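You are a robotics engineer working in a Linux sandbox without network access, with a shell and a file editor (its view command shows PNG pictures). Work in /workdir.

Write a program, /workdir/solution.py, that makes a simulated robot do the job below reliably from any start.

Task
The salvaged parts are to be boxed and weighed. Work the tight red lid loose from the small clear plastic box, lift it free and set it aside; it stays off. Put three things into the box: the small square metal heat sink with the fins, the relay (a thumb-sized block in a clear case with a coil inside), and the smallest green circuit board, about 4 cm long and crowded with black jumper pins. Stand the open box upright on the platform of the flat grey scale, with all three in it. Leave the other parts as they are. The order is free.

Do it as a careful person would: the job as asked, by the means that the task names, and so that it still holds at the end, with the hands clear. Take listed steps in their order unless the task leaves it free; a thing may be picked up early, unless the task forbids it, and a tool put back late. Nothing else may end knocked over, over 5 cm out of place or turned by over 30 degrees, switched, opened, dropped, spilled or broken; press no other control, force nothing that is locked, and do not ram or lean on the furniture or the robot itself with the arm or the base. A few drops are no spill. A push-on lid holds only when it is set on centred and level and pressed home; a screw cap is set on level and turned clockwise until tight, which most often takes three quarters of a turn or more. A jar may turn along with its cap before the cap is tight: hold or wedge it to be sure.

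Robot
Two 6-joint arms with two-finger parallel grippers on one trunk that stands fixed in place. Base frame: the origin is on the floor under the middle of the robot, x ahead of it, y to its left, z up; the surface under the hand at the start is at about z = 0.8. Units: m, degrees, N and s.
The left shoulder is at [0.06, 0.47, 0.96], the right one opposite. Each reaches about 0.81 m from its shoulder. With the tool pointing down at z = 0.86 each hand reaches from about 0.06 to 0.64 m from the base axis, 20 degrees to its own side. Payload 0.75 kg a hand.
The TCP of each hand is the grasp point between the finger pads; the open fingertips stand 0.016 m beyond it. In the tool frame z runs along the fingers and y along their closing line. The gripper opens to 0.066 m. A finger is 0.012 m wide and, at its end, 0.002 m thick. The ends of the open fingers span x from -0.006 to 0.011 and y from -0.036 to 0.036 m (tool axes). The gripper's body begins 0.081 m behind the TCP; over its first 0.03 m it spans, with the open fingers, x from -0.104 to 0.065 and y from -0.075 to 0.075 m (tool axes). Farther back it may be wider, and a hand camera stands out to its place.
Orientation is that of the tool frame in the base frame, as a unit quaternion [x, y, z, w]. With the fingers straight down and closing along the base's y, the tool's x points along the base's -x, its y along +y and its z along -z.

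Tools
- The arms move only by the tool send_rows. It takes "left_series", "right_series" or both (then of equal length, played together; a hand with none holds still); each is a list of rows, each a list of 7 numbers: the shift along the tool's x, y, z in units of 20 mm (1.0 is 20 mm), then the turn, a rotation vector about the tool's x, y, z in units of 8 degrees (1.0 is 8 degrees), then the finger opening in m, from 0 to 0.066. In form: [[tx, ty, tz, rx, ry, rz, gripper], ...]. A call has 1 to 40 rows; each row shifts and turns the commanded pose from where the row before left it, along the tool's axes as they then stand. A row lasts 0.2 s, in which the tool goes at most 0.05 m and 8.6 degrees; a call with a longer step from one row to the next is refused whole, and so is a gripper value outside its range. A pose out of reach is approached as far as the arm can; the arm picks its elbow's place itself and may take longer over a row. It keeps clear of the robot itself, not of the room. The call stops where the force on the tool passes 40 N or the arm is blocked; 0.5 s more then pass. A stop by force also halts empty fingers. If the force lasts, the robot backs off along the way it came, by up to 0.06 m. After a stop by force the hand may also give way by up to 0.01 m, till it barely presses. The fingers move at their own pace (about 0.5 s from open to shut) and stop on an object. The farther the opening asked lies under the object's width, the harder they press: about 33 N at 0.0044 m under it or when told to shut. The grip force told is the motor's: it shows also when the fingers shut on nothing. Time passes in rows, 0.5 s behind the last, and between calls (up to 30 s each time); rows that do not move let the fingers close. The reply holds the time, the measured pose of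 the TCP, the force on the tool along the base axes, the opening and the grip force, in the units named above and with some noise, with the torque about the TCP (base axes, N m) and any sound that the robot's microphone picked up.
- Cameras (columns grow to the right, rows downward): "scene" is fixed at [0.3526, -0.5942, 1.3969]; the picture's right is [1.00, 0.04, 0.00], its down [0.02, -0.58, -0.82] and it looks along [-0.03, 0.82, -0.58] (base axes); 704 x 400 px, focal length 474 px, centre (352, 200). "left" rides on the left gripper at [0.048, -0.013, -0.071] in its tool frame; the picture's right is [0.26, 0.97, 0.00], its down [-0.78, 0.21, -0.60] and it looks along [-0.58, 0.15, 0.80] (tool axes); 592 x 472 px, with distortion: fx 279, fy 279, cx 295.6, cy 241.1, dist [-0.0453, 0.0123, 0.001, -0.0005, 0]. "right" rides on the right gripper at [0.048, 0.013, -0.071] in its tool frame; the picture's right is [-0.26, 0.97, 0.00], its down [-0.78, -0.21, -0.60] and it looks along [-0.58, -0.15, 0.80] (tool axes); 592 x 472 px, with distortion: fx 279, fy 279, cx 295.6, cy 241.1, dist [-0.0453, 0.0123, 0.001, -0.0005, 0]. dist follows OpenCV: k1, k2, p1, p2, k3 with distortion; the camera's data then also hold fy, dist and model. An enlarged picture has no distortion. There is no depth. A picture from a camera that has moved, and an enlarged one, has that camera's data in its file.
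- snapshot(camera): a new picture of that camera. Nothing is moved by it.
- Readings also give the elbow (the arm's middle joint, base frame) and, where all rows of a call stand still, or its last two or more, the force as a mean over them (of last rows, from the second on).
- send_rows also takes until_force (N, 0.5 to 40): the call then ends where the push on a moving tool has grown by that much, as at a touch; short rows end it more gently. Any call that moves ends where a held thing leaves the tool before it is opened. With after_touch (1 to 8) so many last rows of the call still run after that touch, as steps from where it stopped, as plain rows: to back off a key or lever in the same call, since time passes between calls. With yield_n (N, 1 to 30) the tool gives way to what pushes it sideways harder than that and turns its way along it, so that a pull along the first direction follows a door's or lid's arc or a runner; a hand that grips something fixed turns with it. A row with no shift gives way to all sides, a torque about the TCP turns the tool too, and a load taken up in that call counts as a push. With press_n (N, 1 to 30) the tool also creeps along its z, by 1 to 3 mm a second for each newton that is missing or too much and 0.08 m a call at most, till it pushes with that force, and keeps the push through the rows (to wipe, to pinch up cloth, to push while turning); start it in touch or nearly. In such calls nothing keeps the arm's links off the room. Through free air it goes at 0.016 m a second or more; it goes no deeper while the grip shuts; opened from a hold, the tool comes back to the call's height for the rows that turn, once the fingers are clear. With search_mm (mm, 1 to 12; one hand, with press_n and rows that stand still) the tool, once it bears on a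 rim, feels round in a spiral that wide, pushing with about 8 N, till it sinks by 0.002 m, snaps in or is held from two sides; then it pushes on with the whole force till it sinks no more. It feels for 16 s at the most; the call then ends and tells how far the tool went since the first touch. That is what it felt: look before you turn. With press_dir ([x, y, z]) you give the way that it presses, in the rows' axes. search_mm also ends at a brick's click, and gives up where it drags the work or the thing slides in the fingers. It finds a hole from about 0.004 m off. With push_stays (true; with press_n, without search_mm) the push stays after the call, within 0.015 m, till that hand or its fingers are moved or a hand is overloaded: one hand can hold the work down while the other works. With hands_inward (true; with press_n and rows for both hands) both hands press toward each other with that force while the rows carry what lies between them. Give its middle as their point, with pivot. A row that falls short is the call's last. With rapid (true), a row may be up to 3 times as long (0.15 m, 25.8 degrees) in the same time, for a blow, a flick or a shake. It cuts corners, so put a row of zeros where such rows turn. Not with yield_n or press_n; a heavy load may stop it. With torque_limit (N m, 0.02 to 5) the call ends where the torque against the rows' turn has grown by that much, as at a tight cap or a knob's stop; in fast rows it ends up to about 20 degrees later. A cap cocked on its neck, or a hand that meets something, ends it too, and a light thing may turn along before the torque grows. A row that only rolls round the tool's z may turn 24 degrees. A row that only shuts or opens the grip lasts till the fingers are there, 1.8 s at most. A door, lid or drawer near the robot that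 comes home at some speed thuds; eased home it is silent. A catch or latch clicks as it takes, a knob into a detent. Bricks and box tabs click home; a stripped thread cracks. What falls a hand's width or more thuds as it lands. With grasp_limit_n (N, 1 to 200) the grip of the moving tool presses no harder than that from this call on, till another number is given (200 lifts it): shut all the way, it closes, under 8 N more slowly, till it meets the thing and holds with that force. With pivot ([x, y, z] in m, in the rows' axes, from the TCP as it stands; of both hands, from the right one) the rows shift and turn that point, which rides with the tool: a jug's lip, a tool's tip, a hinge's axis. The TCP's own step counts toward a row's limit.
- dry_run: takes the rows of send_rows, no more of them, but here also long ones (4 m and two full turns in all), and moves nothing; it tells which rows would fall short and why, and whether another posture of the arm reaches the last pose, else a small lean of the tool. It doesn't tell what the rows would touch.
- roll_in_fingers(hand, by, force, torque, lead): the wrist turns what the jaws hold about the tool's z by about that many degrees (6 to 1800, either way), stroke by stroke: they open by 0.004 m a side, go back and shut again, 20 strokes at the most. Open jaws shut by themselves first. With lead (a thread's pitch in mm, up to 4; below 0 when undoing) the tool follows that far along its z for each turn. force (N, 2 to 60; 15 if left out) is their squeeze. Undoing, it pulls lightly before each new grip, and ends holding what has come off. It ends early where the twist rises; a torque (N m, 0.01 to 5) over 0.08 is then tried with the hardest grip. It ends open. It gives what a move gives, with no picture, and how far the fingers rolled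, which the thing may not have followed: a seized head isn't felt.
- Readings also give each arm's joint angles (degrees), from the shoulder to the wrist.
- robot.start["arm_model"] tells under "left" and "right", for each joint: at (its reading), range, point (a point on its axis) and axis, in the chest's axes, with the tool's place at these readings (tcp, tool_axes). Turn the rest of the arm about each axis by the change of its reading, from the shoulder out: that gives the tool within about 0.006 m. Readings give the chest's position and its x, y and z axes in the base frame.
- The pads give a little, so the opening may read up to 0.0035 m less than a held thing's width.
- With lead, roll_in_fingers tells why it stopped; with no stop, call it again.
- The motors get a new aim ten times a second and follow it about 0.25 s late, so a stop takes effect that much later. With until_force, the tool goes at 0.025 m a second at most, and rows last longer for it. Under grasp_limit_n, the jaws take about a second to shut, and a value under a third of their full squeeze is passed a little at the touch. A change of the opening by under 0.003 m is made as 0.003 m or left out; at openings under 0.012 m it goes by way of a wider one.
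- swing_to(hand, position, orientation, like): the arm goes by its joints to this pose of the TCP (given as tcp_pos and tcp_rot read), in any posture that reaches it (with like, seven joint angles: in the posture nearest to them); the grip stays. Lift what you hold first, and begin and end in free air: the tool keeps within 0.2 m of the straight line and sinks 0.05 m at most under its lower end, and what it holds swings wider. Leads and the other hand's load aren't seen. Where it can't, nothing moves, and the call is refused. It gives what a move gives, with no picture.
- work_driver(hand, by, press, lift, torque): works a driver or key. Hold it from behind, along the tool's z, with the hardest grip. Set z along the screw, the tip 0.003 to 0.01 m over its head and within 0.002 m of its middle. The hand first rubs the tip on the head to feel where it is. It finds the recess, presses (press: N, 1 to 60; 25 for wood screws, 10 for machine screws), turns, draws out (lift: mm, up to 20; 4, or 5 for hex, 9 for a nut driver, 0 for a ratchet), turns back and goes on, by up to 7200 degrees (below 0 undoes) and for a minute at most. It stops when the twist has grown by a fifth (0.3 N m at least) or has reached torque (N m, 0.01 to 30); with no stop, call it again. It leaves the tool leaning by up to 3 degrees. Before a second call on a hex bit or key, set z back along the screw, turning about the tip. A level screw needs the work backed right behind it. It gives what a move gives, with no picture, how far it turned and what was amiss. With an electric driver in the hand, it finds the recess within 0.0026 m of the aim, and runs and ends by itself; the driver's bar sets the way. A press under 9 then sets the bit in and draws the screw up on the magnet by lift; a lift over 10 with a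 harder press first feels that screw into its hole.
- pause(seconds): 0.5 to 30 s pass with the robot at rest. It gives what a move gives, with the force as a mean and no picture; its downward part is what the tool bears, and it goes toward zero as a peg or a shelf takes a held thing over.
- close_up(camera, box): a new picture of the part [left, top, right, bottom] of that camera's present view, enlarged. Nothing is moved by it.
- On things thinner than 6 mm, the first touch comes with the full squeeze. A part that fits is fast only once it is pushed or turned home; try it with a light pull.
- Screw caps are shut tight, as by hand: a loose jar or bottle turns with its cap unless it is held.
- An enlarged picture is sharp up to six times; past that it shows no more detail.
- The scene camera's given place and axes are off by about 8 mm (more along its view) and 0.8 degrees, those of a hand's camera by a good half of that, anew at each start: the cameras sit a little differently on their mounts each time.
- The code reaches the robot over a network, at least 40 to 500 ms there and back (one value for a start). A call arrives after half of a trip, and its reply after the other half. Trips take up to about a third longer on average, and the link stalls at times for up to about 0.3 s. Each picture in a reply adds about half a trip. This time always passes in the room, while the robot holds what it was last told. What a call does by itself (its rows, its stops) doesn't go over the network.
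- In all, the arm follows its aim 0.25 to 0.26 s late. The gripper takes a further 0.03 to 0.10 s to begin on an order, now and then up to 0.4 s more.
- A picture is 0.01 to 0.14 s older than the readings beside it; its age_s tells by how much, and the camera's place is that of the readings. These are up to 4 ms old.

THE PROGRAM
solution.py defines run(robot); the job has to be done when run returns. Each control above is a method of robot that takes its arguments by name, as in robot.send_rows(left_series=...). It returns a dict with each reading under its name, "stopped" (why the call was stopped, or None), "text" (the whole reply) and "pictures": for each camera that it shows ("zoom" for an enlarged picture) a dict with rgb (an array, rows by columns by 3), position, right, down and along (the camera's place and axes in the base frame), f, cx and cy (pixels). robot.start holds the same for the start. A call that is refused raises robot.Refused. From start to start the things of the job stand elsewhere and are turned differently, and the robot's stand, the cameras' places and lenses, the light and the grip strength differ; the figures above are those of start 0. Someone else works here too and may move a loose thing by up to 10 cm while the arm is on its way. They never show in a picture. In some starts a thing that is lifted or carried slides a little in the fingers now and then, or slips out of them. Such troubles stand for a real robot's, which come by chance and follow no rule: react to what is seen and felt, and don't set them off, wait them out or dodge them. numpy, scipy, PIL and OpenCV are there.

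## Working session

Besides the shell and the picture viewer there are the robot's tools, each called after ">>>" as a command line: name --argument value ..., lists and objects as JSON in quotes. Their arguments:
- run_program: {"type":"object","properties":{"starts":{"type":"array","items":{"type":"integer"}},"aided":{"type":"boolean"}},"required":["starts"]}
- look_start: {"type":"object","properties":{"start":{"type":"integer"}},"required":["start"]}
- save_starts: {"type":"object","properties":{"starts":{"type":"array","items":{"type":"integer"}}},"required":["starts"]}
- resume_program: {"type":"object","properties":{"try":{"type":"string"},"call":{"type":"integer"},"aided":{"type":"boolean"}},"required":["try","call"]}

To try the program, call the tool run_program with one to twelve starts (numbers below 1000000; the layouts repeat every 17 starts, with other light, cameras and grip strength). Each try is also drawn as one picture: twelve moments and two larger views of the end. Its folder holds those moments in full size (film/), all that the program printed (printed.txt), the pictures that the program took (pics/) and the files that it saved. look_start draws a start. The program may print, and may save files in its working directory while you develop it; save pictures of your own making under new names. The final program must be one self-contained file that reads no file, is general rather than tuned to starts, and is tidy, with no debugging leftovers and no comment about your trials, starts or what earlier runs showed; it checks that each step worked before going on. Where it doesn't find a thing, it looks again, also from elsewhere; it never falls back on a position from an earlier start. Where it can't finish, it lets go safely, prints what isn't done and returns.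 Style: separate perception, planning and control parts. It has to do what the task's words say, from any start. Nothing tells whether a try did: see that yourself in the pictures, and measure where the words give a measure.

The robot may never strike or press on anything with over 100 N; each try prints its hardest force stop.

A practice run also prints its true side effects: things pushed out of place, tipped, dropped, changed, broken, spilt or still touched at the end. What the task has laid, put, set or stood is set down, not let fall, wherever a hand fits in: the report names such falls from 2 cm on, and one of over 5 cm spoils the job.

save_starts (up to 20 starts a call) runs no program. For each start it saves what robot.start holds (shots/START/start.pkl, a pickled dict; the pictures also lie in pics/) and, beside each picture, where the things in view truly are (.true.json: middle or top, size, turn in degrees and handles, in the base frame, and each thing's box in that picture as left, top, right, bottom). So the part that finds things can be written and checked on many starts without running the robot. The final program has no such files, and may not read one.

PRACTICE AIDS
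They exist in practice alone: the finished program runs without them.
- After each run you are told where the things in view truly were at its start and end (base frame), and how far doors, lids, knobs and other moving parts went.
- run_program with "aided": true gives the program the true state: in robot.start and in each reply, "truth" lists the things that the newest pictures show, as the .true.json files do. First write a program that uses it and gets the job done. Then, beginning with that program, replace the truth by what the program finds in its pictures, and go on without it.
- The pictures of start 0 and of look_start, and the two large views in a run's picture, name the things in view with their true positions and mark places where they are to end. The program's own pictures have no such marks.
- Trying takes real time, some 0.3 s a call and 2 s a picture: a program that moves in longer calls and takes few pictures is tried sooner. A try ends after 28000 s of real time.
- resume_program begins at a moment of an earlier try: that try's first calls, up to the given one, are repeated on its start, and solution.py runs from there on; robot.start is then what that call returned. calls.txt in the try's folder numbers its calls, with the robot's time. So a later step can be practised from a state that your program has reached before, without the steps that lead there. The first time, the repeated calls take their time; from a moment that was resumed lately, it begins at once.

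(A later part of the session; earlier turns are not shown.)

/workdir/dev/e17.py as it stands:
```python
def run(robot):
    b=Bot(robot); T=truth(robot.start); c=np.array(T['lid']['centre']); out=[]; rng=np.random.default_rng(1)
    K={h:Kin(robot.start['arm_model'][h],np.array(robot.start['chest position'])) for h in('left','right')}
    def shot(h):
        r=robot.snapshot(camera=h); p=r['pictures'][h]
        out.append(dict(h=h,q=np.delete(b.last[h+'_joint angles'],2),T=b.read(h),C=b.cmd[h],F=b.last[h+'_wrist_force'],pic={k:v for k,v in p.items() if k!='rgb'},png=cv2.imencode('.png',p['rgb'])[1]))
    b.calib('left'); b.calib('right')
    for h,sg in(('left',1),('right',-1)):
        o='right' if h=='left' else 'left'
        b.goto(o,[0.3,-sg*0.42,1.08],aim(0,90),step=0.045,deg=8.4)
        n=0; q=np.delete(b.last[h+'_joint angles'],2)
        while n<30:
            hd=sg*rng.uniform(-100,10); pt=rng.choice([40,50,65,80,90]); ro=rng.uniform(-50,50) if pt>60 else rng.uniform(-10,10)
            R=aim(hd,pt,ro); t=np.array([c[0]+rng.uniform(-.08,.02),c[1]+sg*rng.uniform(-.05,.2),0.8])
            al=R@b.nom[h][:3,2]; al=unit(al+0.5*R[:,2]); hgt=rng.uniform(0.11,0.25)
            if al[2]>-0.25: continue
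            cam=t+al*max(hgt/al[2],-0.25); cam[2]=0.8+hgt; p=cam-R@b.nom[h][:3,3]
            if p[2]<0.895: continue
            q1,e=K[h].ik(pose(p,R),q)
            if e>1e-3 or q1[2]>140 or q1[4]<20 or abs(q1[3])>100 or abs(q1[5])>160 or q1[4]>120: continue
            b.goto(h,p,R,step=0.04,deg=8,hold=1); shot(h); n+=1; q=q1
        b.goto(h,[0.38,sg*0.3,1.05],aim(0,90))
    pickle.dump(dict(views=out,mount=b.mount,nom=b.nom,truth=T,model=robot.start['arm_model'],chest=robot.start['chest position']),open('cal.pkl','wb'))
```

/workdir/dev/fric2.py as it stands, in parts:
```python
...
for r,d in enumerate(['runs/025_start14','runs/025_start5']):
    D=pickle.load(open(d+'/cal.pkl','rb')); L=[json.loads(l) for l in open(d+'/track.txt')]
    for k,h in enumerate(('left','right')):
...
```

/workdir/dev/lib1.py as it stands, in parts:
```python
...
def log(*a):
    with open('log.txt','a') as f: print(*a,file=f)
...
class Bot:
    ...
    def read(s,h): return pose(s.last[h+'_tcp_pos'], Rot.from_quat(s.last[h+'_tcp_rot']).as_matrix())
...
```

View /workdir/dev/a.png

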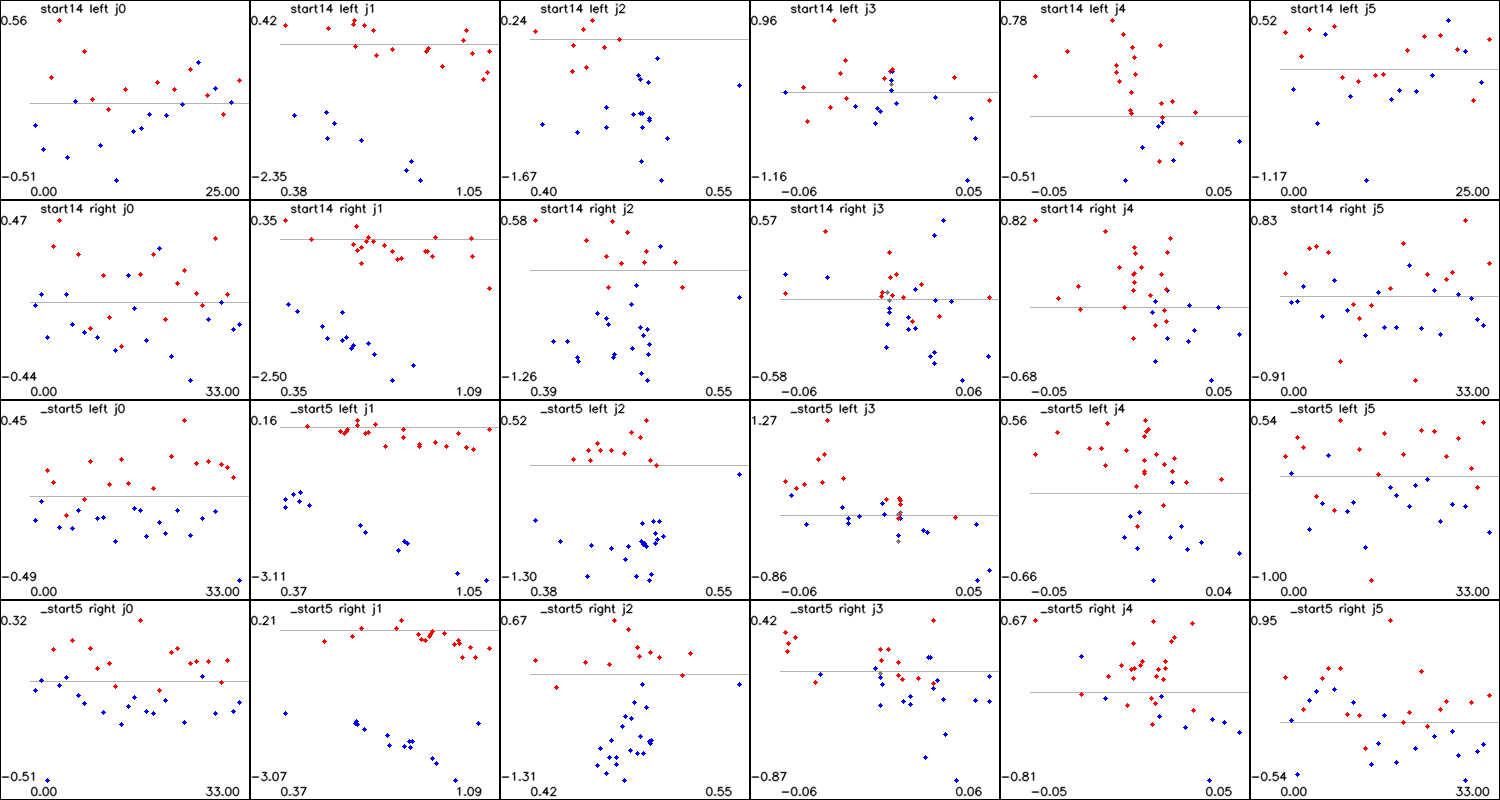

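```bash
cd /workdir; grep -n " l t" runs/025_start14/log.txt | cut -c1-330 | sed -n '18,36p'; python3 - <<'EOF'
import json,glob,numpy as np
for d in ['runs/025_start14','runs/025_start5']:
    F=np.array([json.loads(l)['F'] for l in open(d+'/track.txt')]); n=np.linalg.norm(F,axis=1); print(np.percentile(n,[50,90,100]))
EOF
cat runs/025_start14/printed.txt | head -20; ls runs/025_start14
```

```text
24:24 l t65.7 p [390.3 162.7 910.6] e [ -0.2  -0.7 -10.2] [ 0.9  0.9 -0. ] F [13.3, -13.3, 0.4] w 0.066 0.1 q  box[420 -20 826 y-90 t0] lid[420 -20 851 y-90 t0] 
25:25 l t68.7 p [299.3 141.8 952.5] e [ 0.9 -1.2 -5.2] [ 0.5  0.5 -0.1] F [10.0, -10.6, 0.0] w 0.066 0.1 q  box[420 -20 826 y-90 t0] lid[420 -20 851 y-90 t0] 
26:26 l t71.4 p [383.6 270.4 965.1] e [-1.9 -0.8  0.6] [-0.5 -0.   0.3] F [-14.4, 0.6, -1.9] w 0.066 0.1 q  box[420 -20 826 y-90 t0] lid[420 -20 851 y-90 t0] 
27:27 l t74.0 p [ 337.7  122.5 1006.9] e [-2.1  3.4  2. ] [-0.2 -0.2 -0.2] F [-9.6, 11.5, -5.9] w 0.066 0.0 q  box[420 -20 826 y-90 t0] lid[420 -20 851 y-90 t0] 
28:28 l t76.7 p [363.2 217.8 933.1] e [-0.4  0.1 -4.7] [-0.1  0.7 -0.3] F [12.7, -6.9, -1.2] w 0.066 0.0 q  box[420 -20 826 y-90 t0] lid[420 -20 851 y-90 t0] 
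29:29 l t81.1 p [364.3   1.2 909.9] e [1.5 0.6 3.6] [ 0.  -0.6 -0.3] F [-16.0, 26.5, -4.9] w 0.066 0.1 q  box[420 -20 826 y-90 t0] lid[420 -20 851 y-90 t0] 
30:30 l t85.9 p [357.5 267.7 968.4] e [ 1.4 -0.3 -3.3] [-0.3  0.3  0. ] F [10.1, -4.1, -2.3] w 0.066 0.0 q  box[420 -20 826 y-90 t0] lid[420 -20 851 y-90 t0] 
31:31 l t89.4 p [256.9   6.9 997.7] e [-1.1  1.5  0.8] [-0.1 -0.5 -0.1] F [-1.2, 17.9, -3.9] w 0.066 0.0 q  box[420 -20 826 y-90 t0] lid[420 -20 851 y-90 t0] 
32:32 l t93.8 p [385.3 235.6 941.2] e [-3.   0.3  3.1] [-0.6 -0.2  0.1] F [-12.7, 5.9, -3.5] w 0.066 0.0 q  box[420 -20 826 y-90 t0] lid[420 -20 851 y-90 t0] 
33:33 l t97.8 p [219.  165.1 980.6] e [0.3 2.9 1.4] [-0.3 -0.4 -0.2] F [1.2, 12.2, -2.5] w 0.066 0.0 q  box[420 -20 826 y-90 t0] lid[420 -20 851 y-90 t0] 
34:34 l t100.1 p [275.7 144.  989.5] e [-75.6  29.2 -10.9] [-0.3  0.5 27.7] F [-7.6, 9.1, -1.3] w 0.066 0.0 q  box[420 -20 826 y-90 t0] lid[420 -20 851 y-90 t0] 
35:35 l t102.7 p [208.  219.  971.1] e [-116.4    0.6  -10.6] [-1.   0.3 27.6] F [2.1, -2.2, -2.4] w 0.066 0.1 q  box[420 -20 826 y-90 t0] lid[420 -20 851 y-90 t0] 
36:36 l t105.6 p [238.6 -13.4 906.6] e [-5.7 -9.6 -8.3] [-1.1  0.3 27.7] F [-5.1, 23.0, -2.7] w 0.066 0.1 q  box[420 -20 826 y-90 t0] lid[420 -20 851 y-90 t0] 
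37:37 l t107.7 p [289.4 -11.8 904.6] e [ -1.7  12.7 -22.6] [ 1.1  0.7 27.8] F [4.3, -16.3, -1.0] w 0.066 0.1 q  box[420 -20 826 y-90 t0] lid[420 -20 851 y-90 t0] 
38:38 l t110.1 p [196.2 -33.8 926.8] e [  0.5 -33.8  -4.5] [-1.2  0.6 27.5] F [0.8, 8.9, 2.2] w 0.066 0.1 q  box[420 -20 826 y-90 t0] lid[420 -20 851 y-90 t0] 
39:39 l t114.1 p [335.4  28.  896.8] e [-15.5  39.1  -7.9] [-1.1  0.6 27.9] F [-13.0, 19.9, -3.1] w 0.066 0.0 q  box[420 -20 826 y-90 t0] lid[420 -20 851 y-90 t0] 
40:40 l t118.5 p [ 221.1  316.6 1037. ] e [-158.9   16.6  -13. ] [-1.   0.9 27.5] F [7.8, -9.2, 4.7] w 0.066 0.2 q  box[420 -20 826 y-90 t0] lid[420 -20 851 y-90 t0] 
41:41 l t120.2 p [  93.4  385.5 1067.2] e [-206.6  -34.5  -12.8] [-1.7  0.3 28.1] F [1.8, -6.0, 6.6] w 0.066 0.1 q  box[420 -20 826 y-90 t0] 
[14.87564591 25.41044604 32.41141774]
[17.16527175 24.71891507 37.58151141]
cal.pkl
calls.txt
film
film.png
log.txt
m.pkl
p.pkl
pics
printed.txt
solution.py
track.txt
```

```bash
cd /workdir; python3 - <<'EOF'
import json,glob,numpy as np
np.set_printoptions(precision=3,suppress=True)
L=[json.loads(l) for l in open('runs/025_start14/track.txt')]
for l in L[30:36]: print(l['h'],np.array(l['C'])[:3,3],np.array(l['C'])[:3,2],np.array(l['T'])[:3,3],l['q'],l['st'])
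L=[json.loads(l) for l in open('runs/025_start5/track.txt')]
for l in L:
    if np.linalg.norm(l['F'])>26: print(l['h'],np.array(l['T'])[:3,3],l['q'],l['F'])
EOF
grep -n "" runs/025_start14/calls.txt | sed -n '58,64p' | cut -c1-400; grep -n "^3[345] " runs/025_start14/log.txt | cut -c150-
```

```text
left [0.219 0.162 0.979] [ 0.644 -0.414 -0.643] [0.219 0.165 0.981] [82.4, -17.5, 0.0, 138.8, -64.2, 40.6, 103.6] None
left [0.351 0.115 1.   ] [ 0.099 -0.76  -0.643] [0.276 0.144 0.99 ] [57.3, -15.6, 0.0, 135.1, -8.5, 10.6, 17.3] None
left [0.324 0.218 0.982] [ 0.486 -0.421 -0.766] [0.208 0.219 0.971] [83.9, -19.9, 0.0, 137.4, -46.5, 56.3, 86.5] None
left [ 0.244 -0.004  0.915] [ 0.419 -0.052 -0.906] [ 0.239 -0.013  0.907] [78.9, 37.2, 0.0, 67.2, -24.8, 79.9, 61.1] None
left [ 0.291 -0.025  0.927] [ 0.401 -0.134 -0.906] [ 0.289 -0.012  0.905] [73.3, 37.5, 0.0, 67.0, -25.0, 74.8, 73.9] None
left [ 0.196 -0.     0.931] [ 0.696 -0.319 -0.643] [ 0.196 -0.034  0.927] [91.8, 37.2, 0.0, 73.7, -50.6, 79.3, 112.3] None
left [0.399 0.027 0.947] [52.8, 46.5, 0.0, 39.0, -0.6, 94.4, 52.7] [-20.2, 26.7, -7.6]
right [ 0.395 -0.025  0.941] [53.7, 35.6, 0.0, 60.6, -1.9, 73.6, -22.0] [-15.5, -20.6, -6.3]
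right [0.318 0.075 0.943] [72.3, 52.8, 0.0, 31.5, -23.7, 88.1, 97.7] [-11.1, -35.4, -6.0]
right [ 0.407 -0.011  0.926] [51.9, 41.0, 0.0, 53.8, 2.9, 75.3, -64.6] [-17.7, -24.0, -5.2]
right [ 0.415 -0.049  0.912] [52.6, 38.4, 0.0, 61.1, -8.1, 74.5, 20.4] [-16.4, -20.8, -3.4]
right [ 0.398 -0.005  0.951] [56.5, 43.4, 0.0, 44.6, -7.2, 84.9, 87.7] [-17.1, -27.0, -7.5]
58:58 100.1 s send_rows
59:59 100.4 s snapshot
60:60 102.7 s send_rows
61:61 103.0 s snapshot
62:62 105.6 s send_rows
63:63 105.9 s snapshot
64:64 107.7 s send_rows
 t0] 
51 y-90 t0] 
0 851 y-90 t0] 
```

```bash
mkdir -p /workdir/dev/src; cd /workdir/dev/src; cat > a_geometry.py <<'EOF'
"""Open the parts box, fill it with three salvaged parts and stand it on the scale.

The file has five parts: geometry, perception, planning, control and the job itself.
Lengths are metres in the base frame; poses are 4x4 matrices.
"""
import itertools

import cv2
import numpy as np
from scipy.optimize import least_squares
from scipy.spatial.transform import Rotation

BENCH = 0.8
OPEN = 0.066
UP = np.array([0.0, 0.0, 1.0])


class Trouble(Exception):
    """A step did not work out."""


# ======================================================================================
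# Geometry
# ======================================================================================

def unit(v):
    return np.asarray(v, float) / np.linalg.norm(v)


def turn(vector):
    return cv2.Rodrigues(np.asarray(vector, float))[0]


def turn_vector(R):
    return Rotation.from_matrix(R).as_rotvec()


def about_z(degrees):
    return turn(UP * np.radians(degrees))


def pose(position, R=np.eye(3)):
    T = np.eye(4)
    T[:3, :3], T[:3, 3] = R, position
    return T


def inverse(T):
    return pose(-T[:3, :3].T @ T[:3, 3], T[:3, :3].T)


def apply(T, points):
    return np.asarray(points) @ T[:3, :3].T + T[:3, 3]


def shifted(T, shift):
    return pose(T[:3, 3] + shift, T[:3, :3])


def nudged(T, change):
    """T shifted by change[:3] and turned on the spot by the rotation vector change[3:]."""
    return pose(T[:3, 3] + change[:3], turn(change[3:]) @ T[:3, :3])


def difference(A, B):
    """The change for which nudged(A, change) is B."""
    return np.r_[B[:3, 3] - A[:3, 3], turn_vector(B[:3, :3] @ A[:3, :3].T)]


def between(A, B, shift, degrees):
    """Even steps from A (left out) to B, none longer than the given shift and turn."""
    change = difference(A, B)
    size = max(np.linalg.norm(change[:3]) / shift, np.degrees(np.linalg.norm(change[3:])) / degrees)
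    count = max(1, int(np.ceil(size)))
    return [nudged(A, change * (k + 1) / count) for k in range(count)]


def aim(heading, pitch, roll=0.0):
    """Tool axes for fingers that point along `heading`, `pitch` degrees below level.

    With no roll the fingers close level and the camera is on the lower side.
    """
    return about_z(heading) @ turn([0, np.radians(90 + pitch), 0]) @ about_z(roll)


def flat_pose(x, y, yaw, z=BENCH):
    return pose([x, y, z], about_z(yaw))


def yaw_of(T):
    return np.degrees(np.arctan2(T[1, 0], T[0, 0]))


def wrapped(angle, period=360.0):
    return (angle + period / 2) % period - period / 2


def cross(a, b):
    return a[..., [1, 2, 0]] * b[..., [2, 0, 1]] - a[..., [2, 0, 1]] * b[..., [1, 2, 0]]


class Chain:
    """Kinematics of one arm; joint angles are radians."""

    JOINTS = [0, 1, 3, 4, 5, 6]

    def __init__(self, model, chest):
        self.rest = np.radians(model["at"])[self.JOINTS]
        self.low, self.high = np.radians(model["range"])[self.JOINTS].T
        self.points = apply(chest, model["point"])[self.JOINTS]
        self.axes = [unit(chest[:3, :3] @ model["axis"][j]) for j in self.JOINTS]
        R = Rotation.from_matrix(np.transpose(model["tool_axes"])).as_matrix()
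        self.tool = chest @ pose(model["tcp"], R)

    def links(self, q):
        """The tool's pose, and a point on and the direction of each joint's axis."""
        R, shift, points, axes = np.eye(3), np.zeros(3), [], []
        for point, axis, angle in zip(self.points, self.axes, q - self.rest):
            points.append(R @ point + shift)
            axes.append(R @ axis)
            R = R @ turn(axis * angle)
            shift = points[-1] - R @ point
        return pose(shift, R) @ self.tool, np.array(points), np.array(axes)

    def forward(self, q):
        return self.links(q)[0]

    def solve(self, goal, q):
        """The joint angles near q that give this pose, or None if it is out of reach."""
        for _ in range(40):
            T, points, axes = self.links(q)
            error = difference(T, goal) * [1, 1, 1, 0.2, 0.2, 0.2]
            if np.linalg.norm(error) < 3e-5:
                return q
            J = np.c_[cross(axes, T[:3, 3] - points), 0.2 * axes].T
            step = np.linalg.solve(J.T @ J + 2e-5 * np.eye(6), J.T @ error)
            q = np.clip(q + step * min(1.0, 0.3 / np.abs(step).max()), self.low, self.high)
        return None

    def load(self, q):
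        """The moment of the arm's weight about each joint, in relative units."""
        T, points, axes = self.links(q)
        masses = [(0.6, points[2], 2), (0.6, points[4], 4), (1.0, T[:3, 3] - 0.11 * T[:3, 2], 6)]
        return sum(weight * (cross(place - points, -UP) * axes).sum(1) * (np.arange(6) < joints)
                   for weight, place, joints in masses)


EOF
cat > b_camera.py <<'EOF'
# ======================================================================================
# Perception: cameras and self-calibration
# ======================================================================================

def camera_pose(picture):
    axes = np.column_stack([picture["right"], picture["down"], picture["along"]])
    return pose(picture["position"], Rotation.from_matrix(axes).as_matrix())


class View:
    """A picture with its camera model. Pixel (i, j) has its middle at (i + 0.5, j + 0.5)."""

    def __init__(self, picture):
        self.rgb = picture["rgb"]
        self.focal = picture["f"]
        self.centre = np.array([picture["cx"], picture["cy"]])
        self.distortion = picture.get("dist")
        self.pose = camera_pose(picture)
        self.hidden = np.zeros(self.rgb.shape[:2], bool)

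    def project(self, points, camera=None):
        local = apply(inverse(self.pose if camera is None else camera), np.atleast_2d(points))
        depth = np.maximum(local[:, 2], 1e-3)
        x, y = local[:, 0] / depth, local[:, 1] / depth
        if self.distortion is not None:
            k1, k2, p1, p2, k3 = self.distortion
            r2 = np.minimum(x * x + y * y, 3)
            gain = 1 + r2 * (k1 + r2 * (k2 + r2 * k3))
            x, y = (x * gain + 2 * p1 * x * y + p2 * (r2 + 2 * x * x),
                    y * gain + 2 * p2 * x * y + p1 * (r2 + 2 * y * y))
        return np.column_stack([x, y]) * self.focal + self.centre

    def on_level(self, pixels, z):
        """Where the rays through these pixels meet the level z."""
        flat = (np.atleast_2d(pixels) - self.centre) / self.focal
        if self.distortion is not None:
            flat = cv2.undistortPoints(flat[:, None], np.eye(3), np.array(self.distortion))[:, 0]
        return meet_level(self.pose, np.c_[flat, np.ones(len(flat))], z)


def meet_level(camera, rays, z):
    rays = rays @ camera[:3, :3].T
    return camera[:3, 3] + rays * ((z - camera[2, 3]) / rays[:, 2:])


class TopView:
    """A view redrawn as seen from straight above; true to scale on the level z.

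    Columns run along the base's x and rows along its y.
    """

    def __init__(self, view, middle, reach, z, cell):
        self.cell, self.z = cell, z
        self.corner = np.asarray(middle[:2]) - reach
        size = int(round(2 * reach / cell))
        points = self.place(np.mgrid[:size, :size][::-1].reshape(2, -1).T)
        pixels = (view.project(points) - 0.5).astype(np.float32).reshape(size, size, 2)
        self.rgb = cv2.remap(view.rgb.astype(np.float32), pixels, None, cv2.INTER_LINEAR)
        self.seen = cv2.remap(np.uint8(~view.hidden), pixels, None, cv2.INTER_NEAREST) > 0
        distance = np.linalg.norm(points - view.pose[:3, 3], axis=1)
        self.grain = (distance ** 2 / (view.pose[2, 3] - z) / view.focal).reshape(size, size)

    def place(self, cells):
        cells = np.atleast_2d(cells)
        return np.c_[self.corner + (cells + 0.5) * self.cell, np.full(len(cells), self.z)]

    def cells(self, points):
        return (np.atleast_2d(points)[:, :2] - self.corner) / self.cell - 0.5


def blur(image, sigma):
    return cv2.GaussianBlur(image.astype(np.float32), (0, 0), sigma)


def grown(mask, cells):
    """The mask widened by so many cells, or narrowed where that is below zero."""
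    disc = cv2.getStructuringElement(cv2.MORPH_ELLIPSE, (2 * abs(cells) + 1,) * 2)
    return (cv2.dilate if cells > 0 else cv2.erode)(np.uint8(mask), disc) > 0


# A finger's outline in the tool frame, measured from its pad: back along the camera's side,
# across the tip and back along the far side.
FINGER = np.array([[17.6, 22.7, -32.0], [8.2, 0.4, 16.3], [-1.6, 0.1, 15.4], [-22.5, 5.6, -42.0]]) / 1000


def finger_outline(opening, side):
    line = np.vstack([np.linspace(FINGER[0], FINGER[1], 6), np.linspace(FINGER[2], FINGER[3], 6)])
    return (line + [0, opening / 2, 0]) * [1, side, 1]


def finger_mask(view, mount, opening):
    """The part of a hand camera's picture that its own fingers cover."""
    mask = np.zeros(view.rgb.shape[:2], np.uint8)
    knuckle = np.array([[x, opening / 2 + y, z] for y in (0.003, 0.034) for x, z in
                        [(0.03, -0.036), (0.036, -0.046), (0.034, -0.06), (0, -0.06), (0, -0.03)]])
    for side in (-1, 1):
        line = view.project(finger_outline(opening, side), mount)
        near = line[5] + unit(line[3] - line[5]) * 6 * view.focal
        far = line[6] + unit(line[9] - line[6]) * 6 * view.focal
        cv2.fillPoly(mask, [np.int32([near, line[5], line[6], far, near + far - line[5]])], 1)
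        cv2.fillConvexPoly(mask, cv2.convexHull(np.int32(view.project(knuckle * [1, side, 1], mount))), 1)
    return grown(mask, 6)


def distance_to_line(points, line):
    start, run = line[:-1], np.diff(line, axis=0)
    share = np.clip(((points[:, None] - start) * run).sum(2) / (run * run).sum(1), 0, 1)
    return np.linalg.norm(points[:, None] - start - share[..., None] * run, axis=2).min(1)


def mount_from_fingers(view, mount):
    """The camera's pose on the hand, from the open fingers' outline against a light ground."""
    grey = blur(view.rgb.mean(2), 0.7)
    level = (np.median(grey[60:140, 200:400]) + np.percentile(grey[250:400], 20)) / 2
    dark = cv2.resize(grey, None, fx=4, fy=4, interpolation=cv2.INTER_CUBIC) < level
    contours = cv2.findContours(np.uint8(dark), cv2.RETR_EXTERNAL, cv2.CHAIN_APPROX_NONE)[0]
    edge = (np.vstack([c[::8, 0] for c in contours]) + 0.5) / 4
    edges = {}
    for side in (-1, 1):
        line = view.project(finger_outline(OPEN, side), mount)
        edges[side] = edge[(np.linalg.norm(edge - line[5], axis=1) < 110) & (distance_to_line(edge, line) < 40)]

    def misfit(change):
        camera = nudged(mount, change)
        return np.concatenate([distance_to_line(edges[side], view.project(finger_outline(OPEN, side), camera))
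                               for side in edges] + [change / 0.003])

    change = np.zeros(6)
    for scale in (10, 2, 0.7):
        change = least_squares(misfit, change, loss="cauchy", f_scale=scale, x_scale=0.003, max_nfev=25).x
    return nudged(mount, change) if (misfit(change)[:-6] < 1).sum() > 100 else None


def is_bench(rgb):
    """Where a picture shows the blue bench top."""
    smooth = blur(rgb, 3)
    return smooth[..., 2] - smooth[..., 0] > 0.06 * smooth[..., 2]


class BenchMarks:
    """Recognisable spots of the bench's pattern in one view."""

    def __init__(self, view, middle):
        top = TopView(view, middle, 0.32, BENCH, 0.001)
        usable = grown(top.seen & (top.grain < 0.0022) & is_bench(top.rgb), -3)
        grey = np.log(blur(top.rgb.mean(2), 0.7) + 8)
        detail = (grey - blur(grey * usable, 6) / (blur(usable, 6) + 1e-3)) * usable
        contrast = np.sqrt((detail ** 2).sum() / (usable.sum() + 1)) + 1e-6
        image = np.uint8(np.clip(128 + 45 * detail / contrast, 0, 255))
        sift = cv2.SIFT_create(contrastThreshold=0.02)
        found = {tuple(np.round(k.pt)): k for k in sift.detect(image, np.uint8(grown(usable, -3))) if k.size < 14}
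        best = sorted(found.values(), key=lambda k: -k.response)[:900]
        best, looks = sift.compute(image, [cv2.KeyPoint(*k.pt, k.size, 0, k.response, k.octave) for k in best])
        cells = np.array([k.pt for k in best]).reshape(-1, 2)
        self.looks = looks / np.linalg.norm(looks, axis=1)[:, None] if len(best) else np.zeros((0, 128))
        self.places = top.place(cells)
        self.rays = apply(inverse(view.pose), self.places)
        self.grain = np.maximum(top.grain[tuple(cells.astype(int).T[::-1])], 0.0008)

    def match(self, other):
        """Indices of the spots that both views show, here and there; None if too few."""
        if min(len(self.places), len(other.places)) < 15:
            return None
        apart = np.hypot(*(self.places[:, None, k] - other.places[None, :, k] for k in (0, 1)))
        alike = np.where(apart < 0.08, self.looks @ other.looks.T, 0)
        there = alike.argmax(1)
        here = np.flatnonzero((alike.argmax(0)[there] == np.arange(len(there))) & (alike.max(1) > 0.87))
        there = there[here]
        if len(here) < 15:
            return None
        agree = cv2.findHomography(self.places[here, :2] * 1000, other.places[there, :2] * 1000, cv2.RANSAC, 1.5)[1]
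        agree = agree[:, 0] > 0
        return (here[agree][:80], there[agree][:80]) if agree.sum() >= 15 else None


class HandModel:
    """Where a hand and its camera truly are, given the joint readings."""

    def __init__(self, chain, mount):
        self.chain = chain
        self.given_mount = mount
        self.mount = mount
        self.offsets = np.zeros(6)

    def tool(self, q):
        return self.chain.forward(q + self.offsets)

    def camera(self, q):
        return self.tool(q) @ self.mount

    def camera_and_slopes(self, q):
        """The camera's pose, and how it shifts and turns with the offsets and the mount."""
        tool, points, axes = self.chain.links(q + self.offsets)
        camera = tool @ self.mount
        joints = np.c_[cross(axes, camera[:3, 3] - points), axes].T
        return camera, np.c_[joints, np.kron(np.eye(2), tool[:3, :3])]


def slopes_on_bench(camera, points):
    """How points seen on the bench move as the camera shifts and turns."""
    rays = points - camera[:3, 3]
    motion = np.stack([np.broadcast_to(e, rays.shape) for e in np.eye(3)] + [cross(e, rays) for e in np.eye(3)], 2)
    return motion[:, :2] - (rays[:, :2] / rays[:, 2:])[..., None] * motion[:, 2:]


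def calibrate(models, shots, mount_spread=(0.0007, 0.003)):
    """Fit joint offsets and camera mounts so that all views agree on the bench's pattern.

    A shot is (index of the model, joint readings, bench marks). Returns, for each model,
    how many of its shots agree well with others.
    """
    pairs = [(a, b, shots[a][2].match(shots[b][2])) for a, b in itertools.combinations(range(len(shots)), 2)]
    pairs = [(a, b, *match) for a, b, match in pairs if match]
    mounts = [model.mount for model in models]
    spread = np.tile(np.r_[np.radians([2, 2, 2, 4, 3, 3]), np.repeat(mount_spread, 3)], len(models))
    state = np.concatenate([np.r_[model.offsets, np.zeros(6)] for model in models])
    for scale in (30, 10, 5, 2, 1, 1, 1):
        normal, gradient = np.diag(spread ** -2.0), state / spread ** 2
        cameras = [models[index].camera_and_slopes(q) for index, q, _ in shots]
        support = np.zeros(len(shots))
        for a, b, here, there in pairs:
            ends = [meet_level(cameras[k][0], shots[k][2].rays[ids], BENCH) for k, ids in ((a, here), (b, there))]
            noise = np.hypot(shots[a][2].grain[here], shots[b][2].grain[there])
            error = (ends[0] - ends[1])[:, :2] / noise[:, None]
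            slopes = np.zeros((len(error), 2, len(state)))
            for k, sign in ((a, 1), (b, -1)):
                first = 12 * shots[k][0]
                slopes[..., first:first + 12] += sign * slopes_on_bench(cameras[k][0], sum(ends) / 2) @ cameras[k][1]
            weight = 1 / np.sqrt(1 + (error ** 2).sum(1) / scale ** 2)
            J = (slopes * (weight / noise)[:, None, None]).reshape(-1, len(state))
            normal += J.T @ J
            gradient += J.T @ (error * weight[:, None]).ravel()
            support[[a, b]] += (np.linalg.norm(error, axis=1) < 1).sum()
        state = state - np.linalg.solve(normal, gradient)
        for model, mount, values in zip(models, mounts, state.reshape(-1, 12)):
            model.offsets, model.mount = values[:6], nudged(mount, values[6:])
    return [sum(shot[0] == index and count >= 60 for shot, count in zip(shots, support))
            for index in range(len(models))]


EOF
cd /workdir; cat > dev/t_cal.py <<'EOF'
import sys,pickle,time
for f in('a_geometry','b_camera'): exec(open(f'dev/src/{f}.py').read())
np.set_printoptions(precision=2,suppress=True,linewidth=200)
print(aim(0,90).round(2),aim(30,40).round(3))
for d in ['runs/025_start14','runs/025_start5']:
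    D=pickle.load(open(d+'/cal.pkl','rb')); H=('left','right'); c=np.array(D['truth']['lid']['centre'])
    def fresh():
        M=[HandModel(Chain(D['model'][h],pose(D['chest'])),D['nom'][h]) for h in H]
        for m,h in zip(M,H): m.mount=shifted(D['mount'][h],[-.002,0,-.002])
        return M
    M=fresh(); shots=[]; t=time.time()
    for w in D['views']:
        k=H.index(w['h']); v=View(dict(w['pic'],rgb=cv2.imdecode(w['png'],1))); q=M[k].chain.solve(v.pose@inverse(M[k].given_mount),np.radians(w['q']))
        v.pose=M[k].camera(q); v.hidden=finger_mask(v,M[k].mount,OPEN); shots.append((k,q,BenchMarks(v,c+[0,(.1,-.05)[k],0])))
    print('feat',time.time()-t,np.median([len(s[2].places) for s in shots])); t=time.time()
    print(calibrate(M,shots),time.time()-t); F=fresh()
    for m,f in zip(M,F): print(np.degrees(m.offsets),difference(f.mount,m.mount)*([1000]*3+[57.3]*3))
    test=[[pose(c+[0,.05,-.03],aim(-90,35)),pose(c+[.17,0,-.04],aim(0,40)),pose(c+[0,.2,-.04],aim(-30,90))],[pose(c+[0,-.06,-.03],aim(90,43)),pose(c+[0,-.23,0],aim(90,70)),pose(c+[.15,0,-.04],aim(20,40))]]
    qt=[[q for T in test[k] if (q:=M[k].chain.solve(T,M[k].chain.rest)) is not None] for k in(0,1)]
    rng=np.random.default_rng(0)
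    for n in(4,6,8,12):
        E=[]
        for r in range(6):
            sub=[s for k in(0,1) for s in [[s for s in shots if s[0]==k][i] for i in rng.permutation(30)[:n]]]
            F=fresh(); ok=calibrate(F,sub); E.append([np.abs(difference(M[k].tool(q),F[k].tool(q))) for k in(0,1) for q in qt[k]])
        E=np.array(E)*([1000]*3+[57.3]*3); print(n,ok,'rms',np.sqrt((E**2).mean((0,1))),'max',E.max((0,1)))
EOF
python3 dev/t_cal.py
```

```text
[[-1.  0.  0.]
 [ 0.  1.  0.]
 [-0.  0. -1.]] [[-0.56 -0.5   0.66]
 [-0.32  0.87  0.38]
 [-0.77  0.   -0.64]]
feat 10.727646827697754 900.0
[np.int64(30), np.int64(27)] 20.81531548500061
[ 1.36  0.21 -0.18 -1.32 -1.39  1.31] [ 0.11 -0.3   1.03  0.09 -0.07  0.01]
[-0.09 -0.1   0.67 -1.6   1.16  1.62] [-0.21  0.42  0.82  0.08  0.18 -0.02]
4 [np.int64(4), np.int64(4)] rms [1.08 0.93 1.09 0.11 0.16 0.17] max [2.4  2.24 2.48 0.25 0.32 0.4 ]
6 [np.int64(6), np.int64(5)] rms [0.77 0.52 0.78 0.08 0.07 0.08] max [1.4  1.32 1.9  0.18 0.18 0.21]
8 [np.int64(8), np.int64(8)] rms [0.36 0.28 0.45 0.03 0.05 0.06] max [0.8  0.7  1.14 0.08 0.13 0.13]
12 [np.int64(12), np.int64(11)] rms [0.24 0.22 0.37 0.03 0.06 0.07] max [0.55 0.46 0.84 0.08 0.14 0.11]
feat 10.565645694732666 797.5
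[np.int64(30), np.int64(25)] 16.55207109451294
[ 0.21  0.18 -0.38  0.56 -0.98  0.23] [ 0.22 -0.13  1.44  0.21 -0.07  0.  ]
[ 2.01  0.4  -0.51 -6.41 -0.77  1.02] [-0.3   0.45  1.39  0.11  0.14 -0.02]
4 [np.int64(4), np.int64(3)] rms [1.2  1.24 1.16 0.1  0.19 0.17] max [2.48 3.67 2.58 0.23 0.69 0.32]
6 [np.int64(6), np.int64(5)] rms [0.66 0.47 0.68 0.07 0.09 0.1 ] max [1.38 1.37 1.23 0.2  0.27 0.22]
8 [np.int64(8), np.int64(6)] rms [0.5  0.48 0.53 0.05 0.09 0.07] max [1.13 0.95 1.59 0.12 0.28 0.17]
12 [np.int64(12), np.int64(10)] rms [0.52 0.55 0.31 0.04 0.07 0.07] max [1.34 1.89 0.66 0.11 0.16 0.18]
```

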